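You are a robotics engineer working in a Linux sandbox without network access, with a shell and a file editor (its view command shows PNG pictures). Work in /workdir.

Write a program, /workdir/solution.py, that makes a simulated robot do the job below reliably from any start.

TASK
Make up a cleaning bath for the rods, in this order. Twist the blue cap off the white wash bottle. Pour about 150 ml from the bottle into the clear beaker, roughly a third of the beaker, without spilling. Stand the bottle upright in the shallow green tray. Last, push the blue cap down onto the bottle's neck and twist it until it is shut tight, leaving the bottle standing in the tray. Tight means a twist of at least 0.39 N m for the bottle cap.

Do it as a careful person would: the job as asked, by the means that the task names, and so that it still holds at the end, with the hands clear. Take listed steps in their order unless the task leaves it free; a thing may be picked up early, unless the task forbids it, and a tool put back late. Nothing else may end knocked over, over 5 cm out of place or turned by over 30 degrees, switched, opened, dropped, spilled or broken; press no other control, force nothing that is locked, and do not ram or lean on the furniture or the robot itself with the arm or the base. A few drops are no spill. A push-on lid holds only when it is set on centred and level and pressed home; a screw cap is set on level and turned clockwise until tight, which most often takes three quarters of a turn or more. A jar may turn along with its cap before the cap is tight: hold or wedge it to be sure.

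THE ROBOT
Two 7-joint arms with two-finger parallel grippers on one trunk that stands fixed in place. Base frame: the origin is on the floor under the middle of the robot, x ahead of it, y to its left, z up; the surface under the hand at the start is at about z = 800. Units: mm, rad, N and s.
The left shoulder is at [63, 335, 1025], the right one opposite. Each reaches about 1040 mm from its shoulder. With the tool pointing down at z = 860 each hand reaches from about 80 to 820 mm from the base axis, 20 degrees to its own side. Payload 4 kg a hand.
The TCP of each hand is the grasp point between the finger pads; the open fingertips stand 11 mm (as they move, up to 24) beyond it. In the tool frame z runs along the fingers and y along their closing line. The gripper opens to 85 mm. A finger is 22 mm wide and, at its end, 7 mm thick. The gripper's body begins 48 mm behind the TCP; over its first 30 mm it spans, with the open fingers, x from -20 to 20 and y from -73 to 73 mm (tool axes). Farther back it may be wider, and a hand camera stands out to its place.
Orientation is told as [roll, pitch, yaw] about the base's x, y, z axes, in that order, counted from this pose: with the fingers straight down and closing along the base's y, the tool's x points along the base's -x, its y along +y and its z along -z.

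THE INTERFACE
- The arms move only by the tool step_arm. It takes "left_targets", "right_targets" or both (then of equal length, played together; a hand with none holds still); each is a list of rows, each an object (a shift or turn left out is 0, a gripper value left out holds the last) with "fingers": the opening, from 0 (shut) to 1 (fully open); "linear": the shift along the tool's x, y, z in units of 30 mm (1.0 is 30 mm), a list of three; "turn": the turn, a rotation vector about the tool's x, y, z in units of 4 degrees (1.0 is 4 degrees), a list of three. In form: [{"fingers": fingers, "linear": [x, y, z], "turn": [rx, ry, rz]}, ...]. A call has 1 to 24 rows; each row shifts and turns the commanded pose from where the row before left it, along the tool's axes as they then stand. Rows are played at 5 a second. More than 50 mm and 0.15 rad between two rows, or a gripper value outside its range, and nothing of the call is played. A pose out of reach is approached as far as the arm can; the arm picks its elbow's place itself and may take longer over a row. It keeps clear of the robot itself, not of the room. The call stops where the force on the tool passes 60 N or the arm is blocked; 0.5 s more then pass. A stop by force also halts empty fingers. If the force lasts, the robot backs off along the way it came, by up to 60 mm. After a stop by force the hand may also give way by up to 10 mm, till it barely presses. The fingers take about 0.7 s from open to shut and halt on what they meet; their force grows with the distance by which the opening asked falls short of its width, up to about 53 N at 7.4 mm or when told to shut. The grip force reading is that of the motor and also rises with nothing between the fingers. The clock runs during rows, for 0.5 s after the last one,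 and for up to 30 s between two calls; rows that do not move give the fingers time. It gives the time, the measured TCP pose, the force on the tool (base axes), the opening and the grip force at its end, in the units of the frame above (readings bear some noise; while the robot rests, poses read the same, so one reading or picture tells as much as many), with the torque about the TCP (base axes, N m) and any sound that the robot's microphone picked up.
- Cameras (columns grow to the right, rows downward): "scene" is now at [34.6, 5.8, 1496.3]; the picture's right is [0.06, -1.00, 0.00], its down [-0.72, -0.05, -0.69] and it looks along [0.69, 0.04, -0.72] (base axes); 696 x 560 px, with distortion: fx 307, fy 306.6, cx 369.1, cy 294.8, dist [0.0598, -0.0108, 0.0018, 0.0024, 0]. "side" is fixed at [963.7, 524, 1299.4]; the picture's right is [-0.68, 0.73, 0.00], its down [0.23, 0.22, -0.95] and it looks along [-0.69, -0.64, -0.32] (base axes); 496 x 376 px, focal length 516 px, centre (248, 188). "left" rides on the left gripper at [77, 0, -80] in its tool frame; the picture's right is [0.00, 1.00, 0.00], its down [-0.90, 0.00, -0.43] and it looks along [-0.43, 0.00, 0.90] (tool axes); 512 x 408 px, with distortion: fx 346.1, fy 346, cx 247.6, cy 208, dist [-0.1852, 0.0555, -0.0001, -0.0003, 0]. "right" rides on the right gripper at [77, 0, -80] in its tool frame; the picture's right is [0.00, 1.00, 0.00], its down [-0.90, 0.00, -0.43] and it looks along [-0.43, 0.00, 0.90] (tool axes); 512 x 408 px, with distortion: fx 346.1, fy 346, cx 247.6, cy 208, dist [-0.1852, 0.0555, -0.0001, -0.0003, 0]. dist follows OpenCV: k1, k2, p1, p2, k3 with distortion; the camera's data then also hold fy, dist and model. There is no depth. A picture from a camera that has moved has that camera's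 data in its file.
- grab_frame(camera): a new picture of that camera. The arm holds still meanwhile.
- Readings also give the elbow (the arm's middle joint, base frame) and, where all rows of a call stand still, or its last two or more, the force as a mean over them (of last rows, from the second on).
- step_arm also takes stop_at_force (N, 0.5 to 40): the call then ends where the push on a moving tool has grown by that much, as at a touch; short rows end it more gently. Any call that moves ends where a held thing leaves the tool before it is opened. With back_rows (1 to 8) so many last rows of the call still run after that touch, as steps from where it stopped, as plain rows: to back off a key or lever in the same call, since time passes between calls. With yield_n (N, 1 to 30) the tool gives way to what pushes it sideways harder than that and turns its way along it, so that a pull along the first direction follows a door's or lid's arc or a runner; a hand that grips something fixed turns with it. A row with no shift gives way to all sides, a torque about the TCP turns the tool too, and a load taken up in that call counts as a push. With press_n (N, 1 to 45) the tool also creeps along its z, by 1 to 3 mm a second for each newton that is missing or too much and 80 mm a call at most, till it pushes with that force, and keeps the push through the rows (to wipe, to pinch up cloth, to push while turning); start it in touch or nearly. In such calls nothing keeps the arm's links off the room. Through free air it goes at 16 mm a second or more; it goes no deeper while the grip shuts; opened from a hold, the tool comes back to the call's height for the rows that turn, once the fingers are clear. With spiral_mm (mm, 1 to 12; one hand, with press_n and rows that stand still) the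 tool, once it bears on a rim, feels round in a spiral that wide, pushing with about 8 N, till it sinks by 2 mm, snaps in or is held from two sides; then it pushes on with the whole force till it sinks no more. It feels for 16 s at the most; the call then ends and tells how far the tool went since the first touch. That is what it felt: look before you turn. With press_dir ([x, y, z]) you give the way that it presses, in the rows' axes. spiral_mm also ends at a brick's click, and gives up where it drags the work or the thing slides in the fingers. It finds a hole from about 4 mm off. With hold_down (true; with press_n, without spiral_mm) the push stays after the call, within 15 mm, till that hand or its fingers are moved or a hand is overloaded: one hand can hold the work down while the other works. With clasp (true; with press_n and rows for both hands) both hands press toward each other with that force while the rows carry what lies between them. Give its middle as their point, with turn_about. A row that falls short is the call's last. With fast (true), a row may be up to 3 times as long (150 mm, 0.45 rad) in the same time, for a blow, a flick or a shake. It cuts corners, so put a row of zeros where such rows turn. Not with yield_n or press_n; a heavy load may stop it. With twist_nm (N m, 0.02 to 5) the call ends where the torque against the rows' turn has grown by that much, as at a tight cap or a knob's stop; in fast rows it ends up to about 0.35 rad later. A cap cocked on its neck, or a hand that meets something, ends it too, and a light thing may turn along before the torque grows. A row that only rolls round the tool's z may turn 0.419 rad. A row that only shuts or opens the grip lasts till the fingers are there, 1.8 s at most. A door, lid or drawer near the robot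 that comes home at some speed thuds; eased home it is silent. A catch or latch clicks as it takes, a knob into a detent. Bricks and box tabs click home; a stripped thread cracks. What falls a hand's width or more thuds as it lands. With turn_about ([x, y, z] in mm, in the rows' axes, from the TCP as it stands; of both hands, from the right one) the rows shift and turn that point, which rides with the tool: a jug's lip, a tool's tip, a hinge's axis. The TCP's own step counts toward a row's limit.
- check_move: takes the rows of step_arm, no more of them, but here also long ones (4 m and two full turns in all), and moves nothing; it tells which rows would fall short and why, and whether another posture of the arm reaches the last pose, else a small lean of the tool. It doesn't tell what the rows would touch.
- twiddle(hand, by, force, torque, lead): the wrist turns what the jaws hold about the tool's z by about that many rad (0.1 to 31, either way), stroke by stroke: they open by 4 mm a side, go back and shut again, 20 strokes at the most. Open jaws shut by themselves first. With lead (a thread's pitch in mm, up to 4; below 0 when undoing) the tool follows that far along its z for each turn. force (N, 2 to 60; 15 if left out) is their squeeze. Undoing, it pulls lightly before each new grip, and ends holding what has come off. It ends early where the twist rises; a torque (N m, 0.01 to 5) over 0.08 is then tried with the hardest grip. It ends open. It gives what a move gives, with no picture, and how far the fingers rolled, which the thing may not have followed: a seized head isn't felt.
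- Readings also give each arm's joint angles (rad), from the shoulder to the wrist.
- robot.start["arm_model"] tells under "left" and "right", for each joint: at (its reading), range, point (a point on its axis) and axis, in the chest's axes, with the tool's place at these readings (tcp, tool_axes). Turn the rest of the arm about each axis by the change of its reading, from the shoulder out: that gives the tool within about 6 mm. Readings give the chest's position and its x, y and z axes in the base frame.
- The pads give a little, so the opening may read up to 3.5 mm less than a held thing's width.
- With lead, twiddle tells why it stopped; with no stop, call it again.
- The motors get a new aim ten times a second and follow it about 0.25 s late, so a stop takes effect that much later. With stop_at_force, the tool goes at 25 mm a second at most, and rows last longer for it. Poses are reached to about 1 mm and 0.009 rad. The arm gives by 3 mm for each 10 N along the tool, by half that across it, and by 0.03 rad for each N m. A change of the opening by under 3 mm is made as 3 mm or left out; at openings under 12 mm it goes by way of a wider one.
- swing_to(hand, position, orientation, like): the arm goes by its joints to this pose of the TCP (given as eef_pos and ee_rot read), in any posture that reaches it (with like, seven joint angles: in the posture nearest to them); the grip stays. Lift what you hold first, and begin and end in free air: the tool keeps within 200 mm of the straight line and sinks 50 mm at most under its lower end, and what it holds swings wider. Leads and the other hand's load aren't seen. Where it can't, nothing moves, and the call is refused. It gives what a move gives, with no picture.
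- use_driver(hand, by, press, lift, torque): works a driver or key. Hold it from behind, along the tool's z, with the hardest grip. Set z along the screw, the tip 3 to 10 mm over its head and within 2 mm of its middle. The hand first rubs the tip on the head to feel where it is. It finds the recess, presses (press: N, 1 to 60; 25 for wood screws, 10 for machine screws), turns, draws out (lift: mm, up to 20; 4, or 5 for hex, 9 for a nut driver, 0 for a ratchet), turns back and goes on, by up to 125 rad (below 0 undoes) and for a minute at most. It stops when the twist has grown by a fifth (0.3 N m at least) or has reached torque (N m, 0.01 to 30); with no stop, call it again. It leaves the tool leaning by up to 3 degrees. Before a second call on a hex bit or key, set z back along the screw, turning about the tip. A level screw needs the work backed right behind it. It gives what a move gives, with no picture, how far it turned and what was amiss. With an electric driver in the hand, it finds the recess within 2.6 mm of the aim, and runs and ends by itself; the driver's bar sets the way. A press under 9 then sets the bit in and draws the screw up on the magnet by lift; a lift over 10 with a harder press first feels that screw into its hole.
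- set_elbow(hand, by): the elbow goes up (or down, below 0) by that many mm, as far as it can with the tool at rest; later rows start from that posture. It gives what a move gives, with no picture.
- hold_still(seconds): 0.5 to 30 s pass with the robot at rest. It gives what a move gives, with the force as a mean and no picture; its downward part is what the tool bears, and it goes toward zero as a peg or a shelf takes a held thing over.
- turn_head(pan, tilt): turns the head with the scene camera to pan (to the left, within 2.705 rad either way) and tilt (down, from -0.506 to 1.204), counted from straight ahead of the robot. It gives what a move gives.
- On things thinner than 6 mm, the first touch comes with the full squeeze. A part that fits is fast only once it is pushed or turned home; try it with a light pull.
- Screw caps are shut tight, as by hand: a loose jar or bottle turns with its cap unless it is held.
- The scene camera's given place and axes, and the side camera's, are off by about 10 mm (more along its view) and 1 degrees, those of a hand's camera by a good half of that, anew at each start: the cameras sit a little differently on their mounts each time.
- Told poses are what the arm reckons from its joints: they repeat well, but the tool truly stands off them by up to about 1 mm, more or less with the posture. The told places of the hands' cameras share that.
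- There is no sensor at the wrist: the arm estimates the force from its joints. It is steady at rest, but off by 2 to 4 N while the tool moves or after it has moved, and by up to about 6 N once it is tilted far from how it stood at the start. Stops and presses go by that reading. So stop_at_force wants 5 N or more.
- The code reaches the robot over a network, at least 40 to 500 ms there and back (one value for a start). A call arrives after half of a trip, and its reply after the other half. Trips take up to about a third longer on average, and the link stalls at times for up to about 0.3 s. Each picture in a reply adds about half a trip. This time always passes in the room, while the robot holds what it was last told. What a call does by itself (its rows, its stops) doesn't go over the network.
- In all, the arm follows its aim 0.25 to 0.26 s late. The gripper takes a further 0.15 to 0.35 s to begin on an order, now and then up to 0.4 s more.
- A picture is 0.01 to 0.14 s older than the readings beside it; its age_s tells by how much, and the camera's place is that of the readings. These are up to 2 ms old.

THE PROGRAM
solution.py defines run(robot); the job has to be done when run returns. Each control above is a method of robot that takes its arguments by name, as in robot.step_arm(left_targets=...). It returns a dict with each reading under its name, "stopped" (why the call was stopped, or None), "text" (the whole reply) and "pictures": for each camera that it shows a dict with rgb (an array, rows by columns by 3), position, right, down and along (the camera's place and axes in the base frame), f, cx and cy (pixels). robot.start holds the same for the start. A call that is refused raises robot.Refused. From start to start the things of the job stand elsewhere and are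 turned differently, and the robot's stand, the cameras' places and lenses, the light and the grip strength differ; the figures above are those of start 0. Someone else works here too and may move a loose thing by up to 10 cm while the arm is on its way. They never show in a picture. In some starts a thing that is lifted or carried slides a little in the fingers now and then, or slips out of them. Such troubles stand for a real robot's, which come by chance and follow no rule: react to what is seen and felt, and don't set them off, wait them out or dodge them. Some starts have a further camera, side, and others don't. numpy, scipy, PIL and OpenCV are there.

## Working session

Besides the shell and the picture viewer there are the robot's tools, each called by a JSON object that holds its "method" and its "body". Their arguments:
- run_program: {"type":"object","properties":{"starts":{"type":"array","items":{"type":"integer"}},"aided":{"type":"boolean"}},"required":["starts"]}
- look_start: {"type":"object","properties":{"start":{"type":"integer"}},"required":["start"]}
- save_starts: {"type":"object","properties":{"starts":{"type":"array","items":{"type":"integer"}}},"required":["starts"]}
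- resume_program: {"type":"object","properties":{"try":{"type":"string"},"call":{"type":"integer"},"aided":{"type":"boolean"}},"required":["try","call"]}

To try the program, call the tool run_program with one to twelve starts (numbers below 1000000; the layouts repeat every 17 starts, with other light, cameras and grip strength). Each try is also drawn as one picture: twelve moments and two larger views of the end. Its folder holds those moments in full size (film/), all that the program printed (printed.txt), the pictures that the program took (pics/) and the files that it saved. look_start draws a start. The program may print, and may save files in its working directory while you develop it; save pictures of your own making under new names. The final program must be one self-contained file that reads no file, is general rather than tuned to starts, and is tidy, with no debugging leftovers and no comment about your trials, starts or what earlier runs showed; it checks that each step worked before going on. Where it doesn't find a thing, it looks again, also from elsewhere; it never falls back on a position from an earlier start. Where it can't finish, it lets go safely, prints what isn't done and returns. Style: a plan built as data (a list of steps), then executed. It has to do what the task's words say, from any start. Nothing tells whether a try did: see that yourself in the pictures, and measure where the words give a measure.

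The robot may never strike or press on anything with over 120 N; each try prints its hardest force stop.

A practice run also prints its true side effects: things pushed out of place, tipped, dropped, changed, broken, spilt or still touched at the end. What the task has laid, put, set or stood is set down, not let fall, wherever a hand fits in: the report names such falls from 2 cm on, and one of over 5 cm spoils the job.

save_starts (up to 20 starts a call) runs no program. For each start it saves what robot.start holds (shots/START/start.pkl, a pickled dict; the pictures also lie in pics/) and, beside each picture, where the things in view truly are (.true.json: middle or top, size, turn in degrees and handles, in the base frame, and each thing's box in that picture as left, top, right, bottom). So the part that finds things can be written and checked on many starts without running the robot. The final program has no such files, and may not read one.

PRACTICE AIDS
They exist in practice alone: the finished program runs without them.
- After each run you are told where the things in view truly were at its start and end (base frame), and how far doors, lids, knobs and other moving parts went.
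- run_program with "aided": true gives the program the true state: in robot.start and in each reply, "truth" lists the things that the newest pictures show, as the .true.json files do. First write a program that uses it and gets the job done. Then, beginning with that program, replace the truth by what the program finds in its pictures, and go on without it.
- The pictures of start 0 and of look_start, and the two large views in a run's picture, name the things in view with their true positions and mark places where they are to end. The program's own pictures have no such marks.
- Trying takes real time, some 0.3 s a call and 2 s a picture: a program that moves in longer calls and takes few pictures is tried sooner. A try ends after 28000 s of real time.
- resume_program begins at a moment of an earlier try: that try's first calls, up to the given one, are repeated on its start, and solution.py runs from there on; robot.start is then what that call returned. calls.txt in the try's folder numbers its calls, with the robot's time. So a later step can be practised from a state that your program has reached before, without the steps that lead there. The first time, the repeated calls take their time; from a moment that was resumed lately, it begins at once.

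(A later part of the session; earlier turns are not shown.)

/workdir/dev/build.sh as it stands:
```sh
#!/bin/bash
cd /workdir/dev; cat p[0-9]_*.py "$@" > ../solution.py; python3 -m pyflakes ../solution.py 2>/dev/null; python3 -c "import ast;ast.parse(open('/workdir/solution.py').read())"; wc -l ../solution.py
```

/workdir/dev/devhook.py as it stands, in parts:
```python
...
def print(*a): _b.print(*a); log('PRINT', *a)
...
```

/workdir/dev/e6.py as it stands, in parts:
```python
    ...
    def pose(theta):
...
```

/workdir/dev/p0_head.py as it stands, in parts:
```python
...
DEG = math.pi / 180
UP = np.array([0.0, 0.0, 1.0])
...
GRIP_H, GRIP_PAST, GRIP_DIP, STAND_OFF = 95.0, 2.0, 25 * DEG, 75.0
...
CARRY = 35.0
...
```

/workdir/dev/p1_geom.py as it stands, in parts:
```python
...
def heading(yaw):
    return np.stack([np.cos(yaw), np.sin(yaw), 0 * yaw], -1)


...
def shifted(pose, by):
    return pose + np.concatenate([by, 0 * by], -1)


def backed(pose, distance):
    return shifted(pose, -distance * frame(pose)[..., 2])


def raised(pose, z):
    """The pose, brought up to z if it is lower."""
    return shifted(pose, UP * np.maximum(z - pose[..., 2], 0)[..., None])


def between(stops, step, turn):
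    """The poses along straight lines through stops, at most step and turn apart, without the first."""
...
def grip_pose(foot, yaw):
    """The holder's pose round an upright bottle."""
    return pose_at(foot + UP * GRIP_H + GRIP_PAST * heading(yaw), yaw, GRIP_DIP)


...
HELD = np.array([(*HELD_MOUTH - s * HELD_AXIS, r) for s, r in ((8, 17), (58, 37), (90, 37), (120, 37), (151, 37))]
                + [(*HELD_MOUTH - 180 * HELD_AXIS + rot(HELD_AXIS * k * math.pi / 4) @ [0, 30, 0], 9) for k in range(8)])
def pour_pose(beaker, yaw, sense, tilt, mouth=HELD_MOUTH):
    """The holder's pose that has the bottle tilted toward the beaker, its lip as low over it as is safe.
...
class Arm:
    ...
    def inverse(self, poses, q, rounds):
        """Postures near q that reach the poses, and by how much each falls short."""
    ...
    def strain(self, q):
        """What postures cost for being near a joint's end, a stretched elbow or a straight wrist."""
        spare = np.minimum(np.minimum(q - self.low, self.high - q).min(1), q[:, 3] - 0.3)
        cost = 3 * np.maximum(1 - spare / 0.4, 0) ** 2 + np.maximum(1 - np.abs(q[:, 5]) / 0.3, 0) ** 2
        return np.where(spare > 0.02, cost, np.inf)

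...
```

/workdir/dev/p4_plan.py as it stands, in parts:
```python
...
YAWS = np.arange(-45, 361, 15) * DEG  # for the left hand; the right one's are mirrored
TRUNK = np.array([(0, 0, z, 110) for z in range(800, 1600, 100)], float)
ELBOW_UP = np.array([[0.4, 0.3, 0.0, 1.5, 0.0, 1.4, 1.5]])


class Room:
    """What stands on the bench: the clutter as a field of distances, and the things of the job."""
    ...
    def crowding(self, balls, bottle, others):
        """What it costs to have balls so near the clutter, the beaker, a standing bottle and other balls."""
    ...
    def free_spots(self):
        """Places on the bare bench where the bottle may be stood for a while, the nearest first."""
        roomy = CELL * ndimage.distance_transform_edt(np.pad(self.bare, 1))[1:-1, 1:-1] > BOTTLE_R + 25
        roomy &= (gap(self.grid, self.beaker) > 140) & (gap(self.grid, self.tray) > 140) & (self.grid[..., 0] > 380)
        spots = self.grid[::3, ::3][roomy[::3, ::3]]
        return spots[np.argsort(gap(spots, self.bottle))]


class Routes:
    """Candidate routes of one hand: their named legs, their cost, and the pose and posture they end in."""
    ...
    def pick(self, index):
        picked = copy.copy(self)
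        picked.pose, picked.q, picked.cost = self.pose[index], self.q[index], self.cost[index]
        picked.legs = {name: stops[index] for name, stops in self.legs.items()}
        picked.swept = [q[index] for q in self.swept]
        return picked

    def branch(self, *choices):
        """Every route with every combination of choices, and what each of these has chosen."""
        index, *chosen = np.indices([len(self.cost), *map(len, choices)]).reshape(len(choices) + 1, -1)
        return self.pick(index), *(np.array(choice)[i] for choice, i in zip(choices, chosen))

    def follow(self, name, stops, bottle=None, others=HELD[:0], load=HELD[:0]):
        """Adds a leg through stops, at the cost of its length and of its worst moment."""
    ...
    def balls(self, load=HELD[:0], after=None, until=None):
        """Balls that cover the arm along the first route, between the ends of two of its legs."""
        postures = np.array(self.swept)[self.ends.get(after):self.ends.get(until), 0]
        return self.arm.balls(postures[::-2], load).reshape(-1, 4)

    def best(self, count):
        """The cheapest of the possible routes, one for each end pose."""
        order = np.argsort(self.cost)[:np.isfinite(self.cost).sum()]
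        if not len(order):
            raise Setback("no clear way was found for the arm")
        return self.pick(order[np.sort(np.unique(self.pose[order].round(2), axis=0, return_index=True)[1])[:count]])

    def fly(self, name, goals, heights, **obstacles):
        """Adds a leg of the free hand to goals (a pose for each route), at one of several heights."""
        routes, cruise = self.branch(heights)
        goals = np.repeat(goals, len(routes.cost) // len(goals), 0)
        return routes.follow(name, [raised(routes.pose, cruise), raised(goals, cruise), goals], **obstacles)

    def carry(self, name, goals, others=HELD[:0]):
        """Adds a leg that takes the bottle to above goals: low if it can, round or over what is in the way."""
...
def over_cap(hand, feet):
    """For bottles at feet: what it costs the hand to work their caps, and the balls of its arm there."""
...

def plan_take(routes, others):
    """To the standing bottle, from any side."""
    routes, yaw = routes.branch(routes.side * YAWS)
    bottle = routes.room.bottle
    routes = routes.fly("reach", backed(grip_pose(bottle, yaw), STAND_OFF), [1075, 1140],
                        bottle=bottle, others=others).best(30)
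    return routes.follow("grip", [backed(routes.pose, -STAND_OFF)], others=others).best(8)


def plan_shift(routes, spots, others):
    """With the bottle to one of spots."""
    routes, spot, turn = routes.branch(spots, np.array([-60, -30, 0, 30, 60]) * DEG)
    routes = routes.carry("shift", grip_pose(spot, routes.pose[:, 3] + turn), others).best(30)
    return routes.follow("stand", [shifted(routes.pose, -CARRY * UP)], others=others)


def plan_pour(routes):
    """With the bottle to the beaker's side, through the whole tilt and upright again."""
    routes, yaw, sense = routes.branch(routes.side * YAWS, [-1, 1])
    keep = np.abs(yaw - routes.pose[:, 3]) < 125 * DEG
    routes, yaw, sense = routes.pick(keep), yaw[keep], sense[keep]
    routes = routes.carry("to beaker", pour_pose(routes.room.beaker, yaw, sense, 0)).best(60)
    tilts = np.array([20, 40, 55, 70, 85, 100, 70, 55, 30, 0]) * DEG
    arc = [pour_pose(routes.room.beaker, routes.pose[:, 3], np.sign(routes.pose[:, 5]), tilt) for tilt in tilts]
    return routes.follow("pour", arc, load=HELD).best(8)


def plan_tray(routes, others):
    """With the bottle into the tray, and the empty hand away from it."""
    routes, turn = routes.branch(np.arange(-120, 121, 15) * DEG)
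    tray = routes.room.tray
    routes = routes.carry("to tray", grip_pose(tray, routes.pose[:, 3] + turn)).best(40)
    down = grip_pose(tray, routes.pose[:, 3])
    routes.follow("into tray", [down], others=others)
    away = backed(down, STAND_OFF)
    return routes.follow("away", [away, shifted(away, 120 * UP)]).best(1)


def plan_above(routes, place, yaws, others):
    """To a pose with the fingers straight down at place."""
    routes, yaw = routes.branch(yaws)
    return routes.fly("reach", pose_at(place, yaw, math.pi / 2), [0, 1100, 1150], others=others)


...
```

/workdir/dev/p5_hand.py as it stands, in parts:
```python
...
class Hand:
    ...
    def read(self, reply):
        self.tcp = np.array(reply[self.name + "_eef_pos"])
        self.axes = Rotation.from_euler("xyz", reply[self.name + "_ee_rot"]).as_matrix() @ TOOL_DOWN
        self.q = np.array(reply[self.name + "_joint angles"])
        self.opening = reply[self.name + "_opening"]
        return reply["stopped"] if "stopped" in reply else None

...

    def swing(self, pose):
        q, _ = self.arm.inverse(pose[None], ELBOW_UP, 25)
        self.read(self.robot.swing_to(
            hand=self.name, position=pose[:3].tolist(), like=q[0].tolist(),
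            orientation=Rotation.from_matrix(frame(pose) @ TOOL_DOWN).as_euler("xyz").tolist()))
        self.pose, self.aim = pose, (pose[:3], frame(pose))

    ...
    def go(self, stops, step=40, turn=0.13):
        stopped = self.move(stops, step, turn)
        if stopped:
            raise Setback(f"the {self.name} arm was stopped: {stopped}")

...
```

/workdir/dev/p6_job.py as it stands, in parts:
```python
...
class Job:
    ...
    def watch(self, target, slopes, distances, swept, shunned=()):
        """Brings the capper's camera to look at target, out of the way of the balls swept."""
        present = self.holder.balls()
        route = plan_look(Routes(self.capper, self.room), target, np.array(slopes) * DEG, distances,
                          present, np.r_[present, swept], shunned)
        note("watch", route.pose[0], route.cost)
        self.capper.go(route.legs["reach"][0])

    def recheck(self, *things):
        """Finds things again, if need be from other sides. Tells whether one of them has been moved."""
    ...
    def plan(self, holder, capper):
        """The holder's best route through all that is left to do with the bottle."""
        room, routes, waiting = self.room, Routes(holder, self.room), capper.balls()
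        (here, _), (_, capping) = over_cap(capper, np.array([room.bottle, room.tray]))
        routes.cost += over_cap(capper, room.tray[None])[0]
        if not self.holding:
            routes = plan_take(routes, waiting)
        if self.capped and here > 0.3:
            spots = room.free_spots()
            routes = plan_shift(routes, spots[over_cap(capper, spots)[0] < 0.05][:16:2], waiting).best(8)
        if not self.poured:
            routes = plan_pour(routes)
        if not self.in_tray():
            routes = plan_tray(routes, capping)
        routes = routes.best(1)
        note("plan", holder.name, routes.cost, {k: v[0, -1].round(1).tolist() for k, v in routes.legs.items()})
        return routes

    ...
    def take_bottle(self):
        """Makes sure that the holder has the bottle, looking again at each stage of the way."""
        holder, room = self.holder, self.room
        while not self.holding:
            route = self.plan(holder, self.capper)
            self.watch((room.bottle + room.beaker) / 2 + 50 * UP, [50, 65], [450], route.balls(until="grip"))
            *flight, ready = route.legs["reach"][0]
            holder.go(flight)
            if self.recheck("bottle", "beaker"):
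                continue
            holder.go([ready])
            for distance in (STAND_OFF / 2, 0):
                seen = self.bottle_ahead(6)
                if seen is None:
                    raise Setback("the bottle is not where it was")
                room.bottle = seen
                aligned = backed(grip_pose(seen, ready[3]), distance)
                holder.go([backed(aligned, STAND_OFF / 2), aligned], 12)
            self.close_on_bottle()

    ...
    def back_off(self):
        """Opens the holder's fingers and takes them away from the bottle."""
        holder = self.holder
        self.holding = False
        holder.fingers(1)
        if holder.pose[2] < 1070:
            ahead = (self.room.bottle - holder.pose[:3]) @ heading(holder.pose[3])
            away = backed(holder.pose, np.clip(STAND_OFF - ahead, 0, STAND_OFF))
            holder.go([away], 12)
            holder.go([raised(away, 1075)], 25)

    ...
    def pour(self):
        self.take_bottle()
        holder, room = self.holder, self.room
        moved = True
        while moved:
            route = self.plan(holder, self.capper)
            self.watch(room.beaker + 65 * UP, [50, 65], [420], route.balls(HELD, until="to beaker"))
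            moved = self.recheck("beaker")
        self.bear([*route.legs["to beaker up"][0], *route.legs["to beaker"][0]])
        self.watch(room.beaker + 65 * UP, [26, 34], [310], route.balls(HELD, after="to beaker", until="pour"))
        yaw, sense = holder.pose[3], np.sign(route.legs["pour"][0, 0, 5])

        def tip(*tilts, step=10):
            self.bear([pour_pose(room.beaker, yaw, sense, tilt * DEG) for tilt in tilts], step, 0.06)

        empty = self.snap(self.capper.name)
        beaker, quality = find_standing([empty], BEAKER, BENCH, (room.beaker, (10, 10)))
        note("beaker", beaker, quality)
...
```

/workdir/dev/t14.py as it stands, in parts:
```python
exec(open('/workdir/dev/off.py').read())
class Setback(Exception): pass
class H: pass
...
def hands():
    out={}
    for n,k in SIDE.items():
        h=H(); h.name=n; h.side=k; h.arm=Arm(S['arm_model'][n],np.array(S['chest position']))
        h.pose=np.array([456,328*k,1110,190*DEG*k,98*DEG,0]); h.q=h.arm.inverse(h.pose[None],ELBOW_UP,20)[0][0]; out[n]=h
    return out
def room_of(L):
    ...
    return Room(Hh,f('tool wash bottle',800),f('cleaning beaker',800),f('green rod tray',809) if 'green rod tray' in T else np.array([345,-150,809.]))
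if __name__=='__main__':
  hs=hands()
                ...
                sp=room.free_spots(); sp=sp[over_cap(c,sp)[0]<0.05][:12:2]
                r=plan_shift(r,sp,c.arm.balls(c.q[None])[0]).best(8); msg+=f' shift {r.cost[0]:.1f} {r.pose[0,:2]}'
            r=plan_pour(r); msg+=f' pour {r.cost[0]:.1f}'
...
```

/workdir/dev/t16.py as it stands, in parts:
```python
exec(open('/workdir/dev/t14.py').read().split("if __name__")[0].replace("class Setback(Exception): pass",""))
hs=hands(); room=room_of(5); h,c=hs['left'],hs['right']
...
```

```bash
cd /workdir/dev && cat > t17.py <<'EOF'
exec(open('/workdir/dev/t14.py').read().split("if __name__")[0].replace("class Setback(Exception): pass",""))
hs=hands(); room=room_of(3); h,c=hs['left'],hs['right']
oth=c.arm.balls(c.q[None])[0]
print(h.q,h.arm.low,h.arm.high)
for yaw in np.array([330,0,-15,15])*DEG:
    g=backed(grip_pose(room.bottle,yaw),STAND_OFF)
    q=h.q[None]; out=[]
    for P in between([h.pose,raised(g,1075),g],45,0.3):
        q,short=h.arm.inverse(P[None],q,2)
        print(round(yaw/DEG),P[3:5]/DEG,round(float(short[0])),round(float(h.arm.strain(q)[0]),1),round(float(room.crowding(h.arm.balls(q),room.bottle,oth)[0]),1),q[0]) if yaw in(0,330*DEG) else None
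EOF
python3 t17.py
```

```text
[ 0.35  0.09  0.36  1.57 -0.01  1.35 -0.16] [-3.05 -2.2  -3.05  0.03 -3.05 -2.04 -3.05] [3.05 2.2  3.05 2.53 3.05 2.04 3.05]
330 [200.77  92.38] 0 0.0 0.0 [ 0.36  0.22  0.37  1.42 -0.06  1.48 -0.36]
330 [211.54  86.77] 0 0.0 0.0 [ 0.36  0.35  0.39  1.26 -0.16  1.6  -0.54]
330 [222.31  81.15] 0 0.1 0.0 [ 0.34  0.46  0.41  1.12 -0.28  1.71 -0.72]
330 [233.08  75.54] 0 0.4 0.0 [ 0.31  0.55  0.42  1.   -0.41  1.79 -0.91]
330 [243.85  69.92] 0 0.5 0.0 [ 0.28  0.61  0.43  0.94 -0.55  1.8  -1.1 ]
330 [254.62  64.31] 0 0.2 0.0 [ 0.27  0.64  0.43  0.94 -0.68  1.76 -1.27]
330 [265.38  58.69] 0 0.0 0.0 [ 0.27  0.63  0.43  1.   -0.79  1.64 -1.42]
330 [276.15  53.08] 0 0.0 0.0 [ 0.3   0.61  0.44  1.11 -0.89  1.48 -1.53]
330 [286.92  47.46] 0 0.0 0.0 [ 0.35  0.57  0.44  1.25 -1.    1.27 -1.6 ]
330 [297.69  41.85] 0 0.0 0.0 [ 0.42  0.54  0.43  1.39 -1.12  1.03 -1.64]
330 [308.46  36.23] 0 0.0 0.0 [ 0.5   0.52  0.41  1.51 -1.28  0.75 -1.63]
330 [319.23  30.62] 1 0.0 0.0 [ 0.58  0.52  0.34  1.59 -1.57  0.45 -1.5 ]
330 [330.  25.] 23 0.0 0.0 [ 0.85  0.58  0.55  1.61 -2.25  0.31 -1.07]
330 [330.  25.] 0 0.0 0.0 [ 0.88  0.67  0.61  1.66 -2.36  0.4  -1.02]
330 [330.  25.] 0 0.0 0.0 [ 0.91  0.75  0.67  1.69 -2.48  0.5  -0.95]
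330 [330.  25.] 0 0.0 0.0 [ 0.93  0.83  0.7   1.72 -2.58  0.58 -0.91]
330 [330.  25.] 0 0.0 0.3 [ 0.93  0.92  0.72  1.73 -2.66  0.65 -0.88]
0 [178.12  93.44] 0 0.0 0.0 [ 0.34  0.19  0.35  1.45 -0.07  1.45  0.04]
0 [166.25  88.87] 0 0.0 0.0 [ 0.33  0.3   0.31  1.32 -0.09  1.56  0.21]
0 [154.38  84.31] 0 0.0 0.0 [ 0.35  0.41  0.27  1.16 -0.07  1.67  0.35]
0 [142.5   79.75] 0 0.4 0.0 [ 0.37  0.52  0.22  1.   -0.03  1.79  0.48]
0 [130.62  75.19] 0 1.3 0.0 [0.41 0.64 0.18 0.82 0.04 1.9  0.62]
0 [118.75  70.62] 0 2.5 0.0 [0.47 0.75 0.16 0.64 0.13 2.01 0.77]
0 [106.88  66.06] 26 inf 0.0 [0.53 0.87 0.16 0.44 0.23 2.04 0.95]
0 [95.  61.5] 59 inf 0.0 [0.59 0.98 0.18 0.24 0.32 2.04 1.16]
0 [83.12 56.94] 66 inf 0.0 [0.66 1.07 0.23 0.08 0.4  2.04 1.38]
0 [71.25 52.38] 0 inf 0.0 [0.74 1.04 0.27 0.22 0.45 2.03 1.5 ]
0 [59.37 47.81] 0 1.4 0.0 [0.82 0.98 0.28 0.42 0.51 1.82 1.57]
0 [47.5  43.25] 0 0.1 0.0 [0.9  0.91 0.29 0.63 0.59 1.6  1.62]
0 [35.62 38.69] 0 0.0 0.0 [0.95 0.85 0.3  0.83 0.67 1.35 1.64]
0 [23.75 34.12] 0 0.0 0.0 [0.99 0.79 0.31 1.02 0.78 1.1  1.64]
0 [11.87 29.56] 0 0.0 0.0 [1.02 0.75 0.34 1.19 0.92 0.83 1.59]
0 [ 0. 25.] 1 0.0 0.0 [1.04 0.73 0.42 1.33 1.11 0.53 1.47]
0 [ 0. 25.] 0 0.0 0.0 [1.08 0.78 0.49 1.38 1.18 0.47 1.33]
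0 [ 0. 25.] 0 0.0 0.0 [1.12 0.85 0.56 1.41 1.25 0.41 1.18]
0 [ 0. 25.] 0 0.0 0.6 [1.16 0.93 0.64 1.44 1.32 0.35 1.02]
0 [ 0. 25.] 0 0.0 2.4 [1.19 1.02 0.71 1.46 1.4  0.3  0.85]
```

```bash
cd /workdir/dev && python3 - <<'EOF'
s=open('p4_plan.py').read()
s=s.replace('''    routes, yaw = routes.branch(routes.side * YAWS)
    bottle = routes.room.bottle
    routes = routes.fly("reach", backed(grip_pose(bottle, yaw), STAND_OFF), [1075, 1140],
                        bottle=bottle, others=others).best(30)
    return routes.follow("grip", [backed(routes.pose, -STAND_OFF)], others=others).best(8)
''','''    bottle, present = routes.room.bottle, routes.q
    routes, yaw, seed = routes.branch(np.arange(0, 360, 15) * DEG, POSTURES * [routes.side, 1, routes.side, 1, 1, 1, 1])
    ready = backed(grip_pose(bottle, yaw), STAND_OFF)
    routes.pose = raised(ready, SWING_Z)
    routes.q, short = routes.arm.inverse(routes.pose, seed, 25)
    routes.cost = routes.cost + np.where(short < 1, np.abs(routes.q - present).sum(1) / 15, np.inf)
    routes.legs, routes.swept = {"swing": routes.pose[:, None]}, [routes.q]
    routes = routes.best(100).follow("reach", [backed(grip_pose(bottle, routes.best(100).pose[:, 3]), STAND_OFF)], bottle, others).best(40)
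    return routes.follow("grip", [backed(routes.pose, -STAND_OFF)], others=others).best(12)
''')
s=s.replace('''ELBOW_UP = np.array([[0.4, 0.3, 0.0, 1.5, 0.0, 1.4, 1.5]])
''','''ELBOW_UP = np.array([[0.4, 0.3, 0.0, 1.5, 0.0, 1.4, 1.5]])
POSTURES = np.array([(0.4, 0.5, out, 1.5, wrist, 1.0, roll) for out in (-0.3, 0.5) for wrist in (-1.5, 1.5) for roll in (-1.5, 1.5)])
SWING_Z = 1110
''')
s=s.replace('''        return self.pick(order[np.sort(np.unique(self.pose[order].round(2), axis=0, return_index=True)[1])[:count]])
''','''        ends = np.c_[self.pose.round(2), self.q.round()][order]
        return self.pick(order[np.sort(np.unique(ends, axis=0, return_index=True)[1])[:count]])
''')
open('p4_plan.py','w').write(s)
EOF
python3 t14.py
```

```text
0 left cap[inf  0.] take 0.4 shift 0.5 [ 600.52 -101.93] pour 2.6 tray 3.9 | grip:285 shift:255/35 to beaker:255/35 to tray:240/35 sense 1.0 1.3
0 right cap[inf  0.] take 0.4 shift 0.5 [570.52  21.93] FAIL 0.8
1 left cap[ inf 0.37] take 0.4 shift 0.5 [ 630.52 -131.93] pour 2.6 tray 3.8 | grip:300 shift:300/35 to beaker:315/35 to tray:285/35 sense -1.0 1.3
1 right cap[inf  0.] take 0.4 shift 0.6 [480. -68.] FAIL 0.9
2 left cap[inf  0.] take 0.4 shift 0.5 [599.48 -71.93] pour 2.5 tray 5.0 | grip:285 shift:255/35 to beaker:255/35 to tray:240/35 sense 1.0 1.1
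2 right cap[inf  0.] take 0.4 shift 0.6 [509.48 -68.07] pour 2.7 tray 5.4 | grip:75 shift:105/35 to beaker:45/35 to tray:135/35 sense -1.0 0.9
3 left cap[inf  0.] take 0.5 shift 0.7 [ 631.93 -250.52] pour 2.9 tray 4.0 | grip:345 shift:345/35 to beaker:360/35 to tray:360/35 sense -1.0 1.1
3 right cap[inf inf] 0.0
4 left cap[2.25 0.  ] take 0.5 shift 0.6 [602. -70.] pour 2.6 FAIL 1.1
4 right cap[inf  0.] take 0.4 shift 0.5 [540.52  -8.07] pour 2.6 tray 8.5 | grip:75 shift:75/35 to beaker:45/35 to tray:135/35 sense -1.0 0.9
5 left cap[0. 0.] take 0.4 pour 2.6 tray 3.8 | grip:285 to beaker:270/35 to tray:270/35 sense -1.0 0.6
5 right cap[ inf 0.11] take 0.4 shift 0.6 [511.   -71.73] pour 2.8 tray 5.0 | grip:105 shift:135/35 to beaker:15/35 to tray:135/35 sense -1.0 1.0
6 left cap[0. 0.] take 0.4 pour 2.4 tray 5.2 | grip:270 to beaker:240/35 to tray:210/35 sense 1.0 0.7
6 right cap[1.04 0.  ] take 0.4 shift 0.4 [510.52 -68.07] FAIL 0.8
7 left cap[0. 0.] take 0.9 pour 3.0 FAIL 0.5Traceback (most recent call last):
  File "/workdir/dev/t14.py", line 34, in <module>
    r=plan_pour(r); msg+=f' pour {r.cost[0]:.1f}'
  File "p4_plan.py", line 151, in plan_pour
    routes = routes.carry("to beaker", pour_pose(routes.room.beaker, yaw, sense, 0)).best(60)
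             ~~~~~~~~~~~~^^^^^^^^^^^^^^^^^^^^^^^^^^^^^^^^^^^^^^^^^^^^^^^^^^^^^^^^^^^
  File "p4_plan.py", line 109, in carry
    goals = np.repeat(goals, len(routes.cost) // len(goals), 0)
                             ~~~~~~~~~~~~~~~~~^^~~~~~~~~~~~
ZeroDivisionError: integer division or modulo by zero
```

```bash
cd /workdir/dev && python3 - <<'EOF'
s=open('p4_plan.py').read()
a=s.index('def plan_take'); b=s.index('def plan_above')
s=s[:a]+'''def plan_take(routes, others):
    """To the standing bottle, from any side and in any posture."""
    bottle, present = routes.room.bottle, routes.q
    routes, yaw, seed = routes.branch(np.arange(0, 360, 15) * DEG, POSTURES * [routes.side, 1, routes.side, 1, 1, 1, 1])
    routes.pose = raised(backed(grip_pose(bottle, yaw), STAND_OFF), SWING_Z)
    routes.q, short = routes.arm.inverse(routes.pose, seed, 25)
    routes.cost = routes.cost + np.where(short < 1, np.abs(routes.q - present).sum(1) / 30, np.inf)
    routes.legs, routes.swept = {"swing": routes.pose[:, None]}, [routes.q]
    grip = grip_pose(bottle, yaw)
    return routes.follow("reach", [backed(grip, STAND_OFF)], bottle, others).follow("grip", [grip], None, others).best(12)


def plan_shift(routes, spots, others):
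    """With the bottle to one of spots."""
    routes, spot, turn = routes.branch(spots, np.array([-60, -30, 0, 30, 60]) * DEG)
    routes = routes.carry("shift", grip_pose(spot, routes.pose[:, 3] + turn), others).best(40)
    return routes.follow("stand", [shifted(routes.pose, -CARRY * UP)], others=others).best(12)


def plan_pour(routes):
    """With the bottle to the beaker's side, through the whole tilt and upright again."""
    routes, turn, sense = routes.branch(TURNS, [-1, 1])
    routes = routes.carry("to beaker", pour_pose(routes.room.beaker, routes.pose[:, 3] + turn, sense, 0)).best(80)
    tilts = np.array([20, 40, 55, 70, 85, 100, 70, 55, 30, 0]) * DEG
    arc = [pour_pose(routes.room.beaker, routes.pose[:, 3], np.sign(routes.pose[:, 5]), tilt) for tilt in tilts]
    return routes.follow("pour", arc, load=HELD).best(12)


def plan_tray(routes, others):
    """With the bottle into the tray, and the empty hand away from it."""
    routes, turn = routes.branch(TURNS)
    tray = routes.room.tray
    routes = routes.carry("to tray", grip_pose(tray, routes.pose[:, 3] + turn)).best(60)
    down = grip_pose(tray, routes.pose[:, 3])
    routes.follow("into tray", [down], others=others)
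    away = backed(down, STAND_OFF)
    return routes.follow("away", [away, shifted(away, 120 * UP)]).best(1)


'''+s[b:]
s=s.replace("TRUNK = np","TURNS = np.arange(-120, 121, 15) * DEG\nTRUNK = np")
s=s.replace('''        ends = np.c_[self.pose.round(2), self.q.round()][order]''','''        ends = np.c_[self.pose.round(2), self.q[:, 5] > 0][order]''')
open('p4_plan.py','w').write(s)
EOF
sed -i 's/r=plan_shift(r,sp,c.arm.balls(c.q\[None\])\[0\]).best(8)/r=plan_shift(r,sp,c.arm.balls(c.q[None])[0])/' t14.py; python3 t14.py
```

```text
0 left cap[inf  0.] take 0.3 shift 0.4 [ 600.52 -101.93] pour 2.4 tray 3.8 | grip:285 shift:255/35 to beaker:255/35 to tray:240/35 sense 1.0 1.4
0 right cap[inf  0.] take 0.3 shift 0.4 [570.52  21.93] pour 2.4 tray 5.2 | grip:60 shift:60/35 to beaker:60/35 to tray:120/35 sense -1.0 1.4
1 left cap[ inf 0.37] take 0.3 shift 0.4 [ 630.52 -131.93] pour 2.5 tray 3.7 | grip:300 shift:300/35 to beaker:315/35 to tray:285/35 sense -1.0 1.6
1 right cap[inf  0.] take 0.3 shift 0.5 [480. -68.] pour 3.4 tray 4.7 | grip:0 shift:-30/35 to beaker:30/35 to tray:-15/35 sense 1.0 1.5
2 left cap[inf  0.] take 0.3 shift 0.4 [599.48 -71.93] pour 2.4 tray 4.8 | grip:285 shift:255/35 to beaker:255/35 to tray:240/35 sense 1.0 1.4
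2 right cap[inf  0.] take 0.3 shift 0.5 [510. -68.] pour 2.5 tray 5.1 | grip:75 shift:105/35 to beaker:120/35 to tray:135/35 sense 1.0 1.4
3 left cap[inf  0.] take 0.3 shift 0.6 [ 631.93 -250.52] pour 2.7 tray 3.8 | grip:345 shift:345/35 to beaker:360/35 to tray:360/35 sense -1.0 1.3
3 right cap[inf inf] 0.0
4 left cap[2.25 0.  ] take 0.3 shift 0.4 [602. -70.] pour 2.4 FAIL 1.4
4 right cap[inf  0.] take 0.3 shift 0.4 [540.52  -8.07] pour 2.4 tray 8.4 | grip:75 shift:75/35 to beaker:45/35 to tray:135/35 sense -1.0 1.5
5 left cap[0. 0.] take 0.3 pour 2.5 tray 3.7 | grip:285 to beaker:270/35 to tray:270/35 sense -1.0 0.9
5 right cap[ inf 0.11] take 0.3 shift 0.4 [511.   -71.73] pour 2.7 tray 4.8 | grip:105 shift:135/35 to beaker:15/35 to tray:135/35 sense -1.0 1.6
6 left cap[0. 0.] take 0.3 pour 2.3 tray 4.2 | grip:240 to beaker:225/35 to tray:210/35 sense 1.0 0.7
6 right cap[1.04 0.  ] take 0.3 shift 0.3 [510.52 -68.07] pour 2.3 tray 5.0 | grip:75 shift:75/35 to beaker:75/35 to tray:120/35 sense -1.0 1.3
7 left cap[0. 0.] take 0.7 pour 2.8 tray 5.5 | grip:300 to beaker:300/35 to tray:255/35 sense -1.0 0.5
7 right cap[inf  0.] take 0.5 shift 1.2 [571.73  79.  ] pour 3.4 tray 5.0 | grip:105 shift:105/35 to beaker:90/35 to tray:135/35 sense 1.0 1.3
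8 left cap[0.   2.04] take 0.5 pour 3.2 tray 4.6 | grip:270 to beaker:285/35 to tray:270/35 sense -1.0 0.7
8 right cap[0. 0.] take 0.3 pour 3.1 tray 4.1 | grip:90 to beaker:120/35 to tray:120/35 sense 1.0 0.8
9 left cap[0.84 0.  ] take 0.3 shift 0.4 [510.52  48.07] pour 2.3 tray 4.0 | grip:285 shift:285/35 to beaker:285/35 to tray:240/35 sense -1.0 1.4
9 right cap[0. 0.] take 0.3 pour 2.4 tray 3.7 | grip:90 to beaker:120/35 to tray:120/35 sense 1.0 0.8
10 left cap[0. 0.] take 0.3 pour 2.3 tray 3.4 | grip:270 to beaker:240/35 to tray:240/35 sense 1.0 0.8
10 right cap[ inf 0.07] take 0.3 shift 0.4 [540.52  -8.07] pour 2.4 FAIL 1.4
11 left cap[1.59 0.  ] take 0.3 shift 0.3 [570.52 -11.93] pour 2.3 tray 3.5 | grip:285 shift:285/35 to beaker:315/35 to tray:300/35 sense -1.0 1.4
11 right cap[1.44  inf] 0.0
12 left cap[0.01 0.  ] take 0.3 pour 2.4 tray 3.7 | grip:285 to beaker:300/35 to tray:255/35 sense -1.0 1.0
12 right cap[inf  0.] take 0.3 shift 0.4 [510.52 -68.07] pour 2.7 tray 4.6 | grip:75 shift:75/35 to beaker:60/35 to tray:105/35 sense 1.0 1.5
13 left cap[0. 0.] take 0.3 pour 2.4 tray 3.5 | grip:285 to beaker:300/35 to tray:255/35 sense -1.0 0.9
13 right cap[inf  0.] take 0.3 shift 0.6 [510.  82.] pour 2.6 tray 4.1 | grip:90 shift:90/35 to beaker:75/35 to tray:105/35 sense 1.0 1.4
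14 left cap[0. 0.] take 0.3 pour 2.4 tray 3.6 | grip:240 to beaker:240/35 to tray:225/35 sense 1.0 0.8
14 right cap[1.16 0.  ] take 0.3 shift 0.4 [479.48 -98.07] pour 2.5 tray 3.9 | grip:105 shift:105/35 to beaker:75/35 to tray:135/35 sense -1.0 1.3
15 left cap[0.06 0.  ] take 0.3 pour 2.4 tray 4.8 | grip:300 to beaker:285/35 to tray:270/35 sense -1.0 0.8
15 right cap[0.   0.37] take 0.3 pour 2.6 FAIL 0.8
16 left cap[inf  0.] take 0.3 shift 0.6 [ 601.73 -311.  ] pour 2.6 tray 3.7 | grip:330 shift:360/35 to beaker:345/35 to tray:345/35 sense -1.0 1.2
16 right cap[inf inf] 0.0
```

```bash
cd /workdir/dev && cat > t17.py <<'EOF'
exec(open('/workdir/dev/t14.py').read().split("if __name__")[0].replace("class Setback(Exception): pass",""))
hs=hands(); room=room_of(4); h,c=hs['left'],hs['right']
oth=c.arm.balls(c.q[None])[0]
cost,balls=over_cap(c,np.array([room.bottle,room.tray]))
r=plan_take(Routes(h,room),oth); sp=room.free_spots(); sp=sp[over_cap(c,sp)[0]<0.05][:12:2]
r=plan_pour(plan_shift(r,sp,oth))
print(r.pose[:,3]/DEG,r.cost)
routes, turn = r.branch(TURNS)
routes = routes.carry("to tray", grip_pose(room.tray, routes.pose[:, 3] + turn)).best(60)
down = grip_pose(room.tray, routes.pose[:, 3])
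q,short=h.arm.inverse(down,routes.q,5)
B=h.arm.balls(q)
for i in range(len(q)): print(round(routes.pose[i,3]/DEG),round(routes.cost[i],1),q[i],h.arm.strain(q)[i].round(1),room.crowding(B,None,HELD[:0])[i].round(1),room.crowding(B,None,balls[1])[i].round(1))
print(balls[1])
EOF
python3 t17.py
```

```text
[  0.  15. 360.  30. 375.  45. 390. 405.  60. 420.  60.  45.] [2.4  2.41 2.43 2.43 2.44 2.46 2.46 2.49 2.51 2.53 2.9  3.49]
-60 7.8 [ 0.88  0.74 -0.4   2.46  2.89  1.21  0.28] 2.1 2.5 2.5
300 8.0 [ 1.08  0.7  -0.13  2.47  2.97  1.17  0.09] 2.2 2.5 2.5
[[ 326.    -94.   1158.     23.  ]
 [ 270.    -94.   1158.     23.  ]
 [ 298.   -152.   1165.     48.  ]
 [ 298.   -152.   1215.     48.  ]
 [ 298.   -152.   1262.     48.  ]
 [ 298.   -152.   1309.     54.  ]
 [ 253.44 -187.05 1336.65   52.  ]
 [ 208.73 -221.95 1363.79   52.  ]
 [ 164.03 -256.85 1390.94   52.  ]
 [ 119.32 -291.75 1418.09   52.  ]
 [  74.62 -326.65 1445.23   52.  ]
 [  72.27 -328.23 1361.13   52.  ]
 [  69.91 -329.82 1277.02   52.  ]
 [  67.56 -331.41 1192.91   52.  ]
 [  65.2  -333.   1108.81   52.  ]
 [  62.85 -334.58 1024.7    52.  ]]
```

```bash
cd /workdir/dev && python3 - <<'EOF'
s=open('p4_plan.py').read()
s=s.replace('''        ends = np.c_[self.pose.round(2), self.q[:, 5] > 0][order]''','''        ends = np.c_[(heading(self.pose[:, 3]) * 9).round(), self.pose[:, 4:].round(2), np.sign(self.pose[:, 5]), self.q[:, 5] > 0][order]''')
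s=s.replace('follow("grip", [grip], None, others).best(12)','follow("grip", [grip], None, others).best(16)')
s=s.replace('others=others).best(12)','others=others).best(20)').replace('load=HELD).best(12)','load=HELD).best(30)')
open('p4_plan.py','w').write(s)
EOF
python3 t14.py | cut -c1-170
```

```text
0 left cap[inf  0.] take 0.3 shift 0.4 [ 601.   -101.73] pour 2.4 tray 3.8 | grip:270 shift:270/35 to beaker:270/35 to tray:240/35 sense 1.0 2.1
0 right cap[inf  0.] take 0.3 shift 0.4 [570.52  21.93] pour 2.4 tray 5.2 | grip:60 shift:60/35 to beaker:60/35 to tray:120/35 sense -1.0 2.3
1 left cap[ inf 0.37] take 0.3 shift 0.4 [599.48 -71.93] pour 2.7 tray 3.8 | grip:285 shift:255/35 to beaker:315/35 to tray:285/35 sense -1.0 2.3
1 right cap[inf  0.] take 0.3 shift 0.5 [480. -68.] pour 2.9 tray 4.2 | grip:0 shift:30/35 to beaker:45/35 to tray:-15/35 sense 1.0 2.1
2 left cap[inf  0.] take 0.3 shift 0.4 [599.48 -71.93] pour 2.4 tray 4.4 | grip:255 shift:225/35 to beaker:240/35 to tray:240/35 sense 1.0 1.6
2 right cap[inf  0.] take 0.3 shift 0.5 [510. -68.] pour 2.5 tray 5.1 | grip:60 shift:120/35 to beaker:120/35 to tray:135/35 sense 1.0 2.1
3 left cap[inf  0.] take 0.3 shift 0.6 [ 631.93 -250.52] pour 2.7 tray 3.8 | grip:345 shift:345/35 to beaker:360/35 to tray:360/35 sense -1.0 1.8
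3 right cap[inf inf] 0.0
4 left cap[2.25 0.  ] take 0.3 shift 0.4 [602. -70.] pour 2.4 tray 4.2 | grip:255 shift:285/35 to beaker:270/35 to tray:240/35 sense -1.0 2.1
4 right cap[inf  0.] take 0.3 shift 0.4 [540.52  -8.07] pour 2.4 tray 6.4 | grip:90 shift:120/35 to beaker:60/35 to tray:150/35 sense -1.0 2.4
5 left cap[0. 0.] take 0.3 pour 2.5 tray 3.7 | grip:285 to beaker:270/35 to tray:270/35 sense -1.0 1.3
5 right cap[ inf 0.11] take 0.3 shift 0.4 [511.   -71.73] pour 2.7 tray 4.8 | grip:105 shift:135/35 to beaker:15/35 to tray:135/35 sense -1.0 2.4
6 left cap[0. 0.] take 0.3 pour 2.3 tray 4.2 | grip:240 to beaker:225/35 to tray:210/35 sense 1.0 0.9
6 right cap[1.04 0.  ] take 0.3 shift 0.3 [510.52 -68.07] pour 2.3 tray 4.2 | grip:90 shift:90/35 to beaker:90/35 to tray:120/35 sense -1.0 1.9
7 left cap[0. 0.] take 0.7 pour 2.8 tray 5.5 | grip:300 to beaker:300/35 to tray:255/35 sense -1.0 0.7
7 right cap[inf  0.] take 0.5 shift 1.3 [541.73  49.  ] pour 3.5 tray 6.0 | grip:105 shift:45/35 to beaker:90/35 to tray:135/35 sense 1.0 1.9
8 left cap[0.   2.04] take 0.5 pour 3.2 tray 4.6 | grip:270 to beaker:285/35 to tray:270/35 sense -1.0 1.1
8 right cap[0. 0.] take 0.3 pour 3.1 tray 4.1 | grip:90 to beaker:120/35 to tray:120/35 sense 1.0 0.9
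9 left cap[0.84 0.  ] take 0.3 shift 0.4 [510.52  48.07] pour 2.3 tray 3.9 | grip:285 shift:285/35 to beaker:285/35 to tray:240/35 sense -1.0 2.0
9 right cap[0. 0.] take 0.3 pour 2.4 tray 3.7 | grip:90 to beaker:120/35 to tray:120/35 sense 1.0 1.0
10 left cap[0. 0.] take 0.3 pour 2.3 tray 3.4 | grip:270 to beaker:240/35 to tray:240/35 sense 1.0 1.1
10 right cap[ inf 0.07] take 0.3 shift 0.4 [510. -68.] pour 2.4 tray 9.4 | grip:75 shift:105/35 to beaker:150/35 to tray:135/35 sense 1.0 1.9
11 left cap[1.59 0.  ] take 0.3 shift 0.3 [570.52 -11.93] pour 2.3 tray 3.5 | grip:285 shift:285/35 to beaker:315/35 to tray:300/35 sense -1.0 2.2
11 right cap[1.44  inf] 0.0
12 left cap[0.01 0.  ] take 0.3 pour 2.4 tray 3.7 | grip:285 to beaker:300/35 to tray:255/35 sense -1.0 1.4
12 right cap[inf  0.] take 0.3 shift 0.4 [510.52 -68.07] pour 2.6 tray 4.2 | grip:75 shift:105/35 to beaker:105/35 to tray:105/35 sense 1.0 2.6
13 left cap[0. 0.] take 0.3 pour 2.4 tray 3.5 | grip:285 to beaker:300/35 to tray:255/35 sense -1.0 1.2
13 right cap[inf  0.] take 0.3 shift 0.6 [510.  82.] pour 2.6 tray 4.1 | grip:90 shift:90/35 to beaker:90/35 to tray:105/35 sense 1.0 2.1
14 left cap[0. 0.] take 0.3 pour 2.4 tray 3.6 | grip:240 to beaker:240/35 to tray:225/35 sense 1.0 1.2
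14 right cap[1.16 0.  ] take 0.3 shift 0.4 [479.48 -98.07] pour 2.5 tray 3.9 | grip:105 shift:105/35 to beaker:75/35 to tray:135/35 sense -1.0 1.9
15 left cap[0.06 0.  ] take 0.3 pour 2.4 tray 4.7 | grip:285 to beaker:300/35 to tray:270/35 sense -1.0 1.2
15 right cap[0.   0.37] take 0.3 pour 2.6 tray 4.7 | grip:60 to beaker:75/35 to tray:120/35 sense 1.0 1.4
16 left cap[inf  0.] take 0.3 shift 0.6 [542. -10.] pour 2.6 tray 3.7 | grip:330 shift:360/35 to beaker:345/35 to tray:345/35 sense -1.0 1.9
16 right cap[inf inf] 0.0
```

```bash
cd /workdir/dev && python3 - <<'EOF'
s=open('p5_hand.py').read()
s=s.replace('''    def swing(self, pose):
        q, _ = self.arm.inverse(pose[None], ELBOW_UP, 25)
''','''    def swing(self, pose, near=ELBOW_UP):
        q, _ = self.arm.inverse(pose[None], near, 25)
''')
open('p5_hand.py','w').write(s)
s=open('p6_job.py').read()
s=s.replace('''            self.watch((room.bottle + room.beaker) / 2 + 50 * UP, [50, 65], [450], route.balls(until="grip"))
            *flight, ready = route.legs["reach"][0]
            holder.go(flight)
            if self.recheck("bottle", "beaker"):
                continue
            holder.go([ready])
''','''            holder.swing(route.legs["swing"][0, 0], route.swept[0])
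            self.watch((room.bottle + room.beaker) / 2 + 50 * UP, [50, 65], [450], route.balls(until="grip"))
            if self.recheck("bottle", "beaker"):
                continue
            ready = route.legs["reach"][0, 0]
            holder.go([ready])
''')
s=s.replace("[:16:2], waiting).best(8)","[:12:2], waiting)")
s=s.replace("[26, 34], [310], route","[26, 34], [310, 380], route")
s=s.replace("holder.go([raised(away, 1075)], 25)","holder.go([raised(away, SWING_Z)], 25)").replace("holder.pose[2] < 1070","holder.pose[2] < SWING_Z - 5")
open('p6_job.py','w').write(s)
EOF
./build.sh devhook.py
```

```text
1196 ../solution.py
```

{"method": "run_program", "body": {"starts": [22], "aided": true}}

```text
start 22: the program ran to its end; ended at 255 s after 131 calls; force stops 0; side effects: wash bottle is still touched; wash bottle/cap is still touched; picture: runs/010_start22/film.png
truly, at the start (base frame, mm): tool wash bottle middle [526.0, -188.0, 894.0], turned 95.0 degrees; cleaning beaker middle [585.0, 73.0, 855.0], turned 16.0 degrees; green rod tray top [392.0, -172.0, 804.0], turned -109.0 degrees; bottle cap middle [526.0, -188.0, 983.0], turned 95.0 degrees; carbide rod blank middle [335.0, -376.0, 894.0], turned 180.0 degrees; carbide rod blank middle [419.0, -376.0, 894.0], turned 180.0 degrees; carbide rod blank middle [335.0, -418.0, 894.0], turned -110.0 degrees; carbide rod blank middle [335.0, -460.0, 894.0], turned -40.0 degrees; aluminium rod pallet middle [382.0, -418.0, 833.0], turned 180.0 degrees; green rod tray middle [392.0, -172.0, 808.0], turned -109.0 degrees; ruby tipped master pin middle [275.0, -450.0, 852.0], turned 180.0 degrees; felt oiling block middle [290.0, 128.0, 812.0], turned -165.0 degrees; oil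 felt tin middle [280.0, 8.0, 808.0], turned 180.0 degrees; master pin stand middle [275.0, -450.0, 820.0], turned 180.0 degrees
truly, at the end (base frame, mm): tool wash bottle middle [388.0, -171.0, 903.0], turned 111.0 degrees; cleaning beaker middle [585.0, 73.0, 855.0], turned 16.0 degrees; green rod tray top [392.0, -172.0, 804.0], turned -109.0 degrees; bottle cap middle [389.0, -172.0, 1044.0], turned 98.0 degrees; green rod tray middle [392.0, -172.0, 808.0], turned -109.0 degrees; carbide rod blank middle [419.0, -376.0, 894.0], turned 180.0 degrees; carbide rod blank middle [335.0, -376.0, 894.0], turned 180.0 degrees; oil felt tin middle [280.0, 8.0, 808.0], turned 180.0 degrees; carbide rod blank middle [335.0, -418.0, 894.0], turned -110.0 degrees; aluminium rod pallet middle [382.0, -418.0, 833.0], turned 180.0 degrees; carbide rod blank middle [335.0, -460.0, 894.0], turned -40.0 degrees; ruby tipped master pin middle [275.0, -450.0, 852.0], turned 180.0 degrees; master pin stand middle [275.0, -450.0, 820.0], turned 180.0 degrees; steel setting block middle [682.0, -232.0, 811.0], turned 180.0 degrees; felt oiling block middle [290.0, 128.0, 812.0], turned -165.0 degrees
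truly, parts that move: station power selector turns from 0 (shut) to 60 (open) degrees: 60 at the start, 60 to 60 on the way, 60 at the end; demag button slides from 0 (shut) to 4 (open) mm: -0 at the start, -0 to -0 on the way, -0 at the end; demagnetiser lid turns from 0 (shut) to 105 (open) degrees: -0 at the start, -0 to -0 on the way, -0 at the end; reset button slides from 0 (shut) to 4 (open) mm: -0 at the start, -0 to -0 on the way, -0 at the end; stop button slides from 0 (shut) to 4 (open) mm: -0 at the start, -0 to -0 on the way, -0 at the end; blow button slides from 0 (shut) to 4 (open) mm: -0 at the start, -0 to -0 on the way, -0 at the end; station emergency stop slides from 0 (shut) to 6 (open) mm: 0 at the start, 0 to 0 on the way, 0 at the end
screw the cap on tight: the left arm was stopped: the arm fell short of its aim
screw the cap on tight: the left arm was stopped: the arm fell short of its aim
screw the cap on tight: the left arm was stopped: the arm fell short of its aim
screw the cap on tight: the left arm was stopped: the arm fell short of its aim
not done: screw the cap on tight
```

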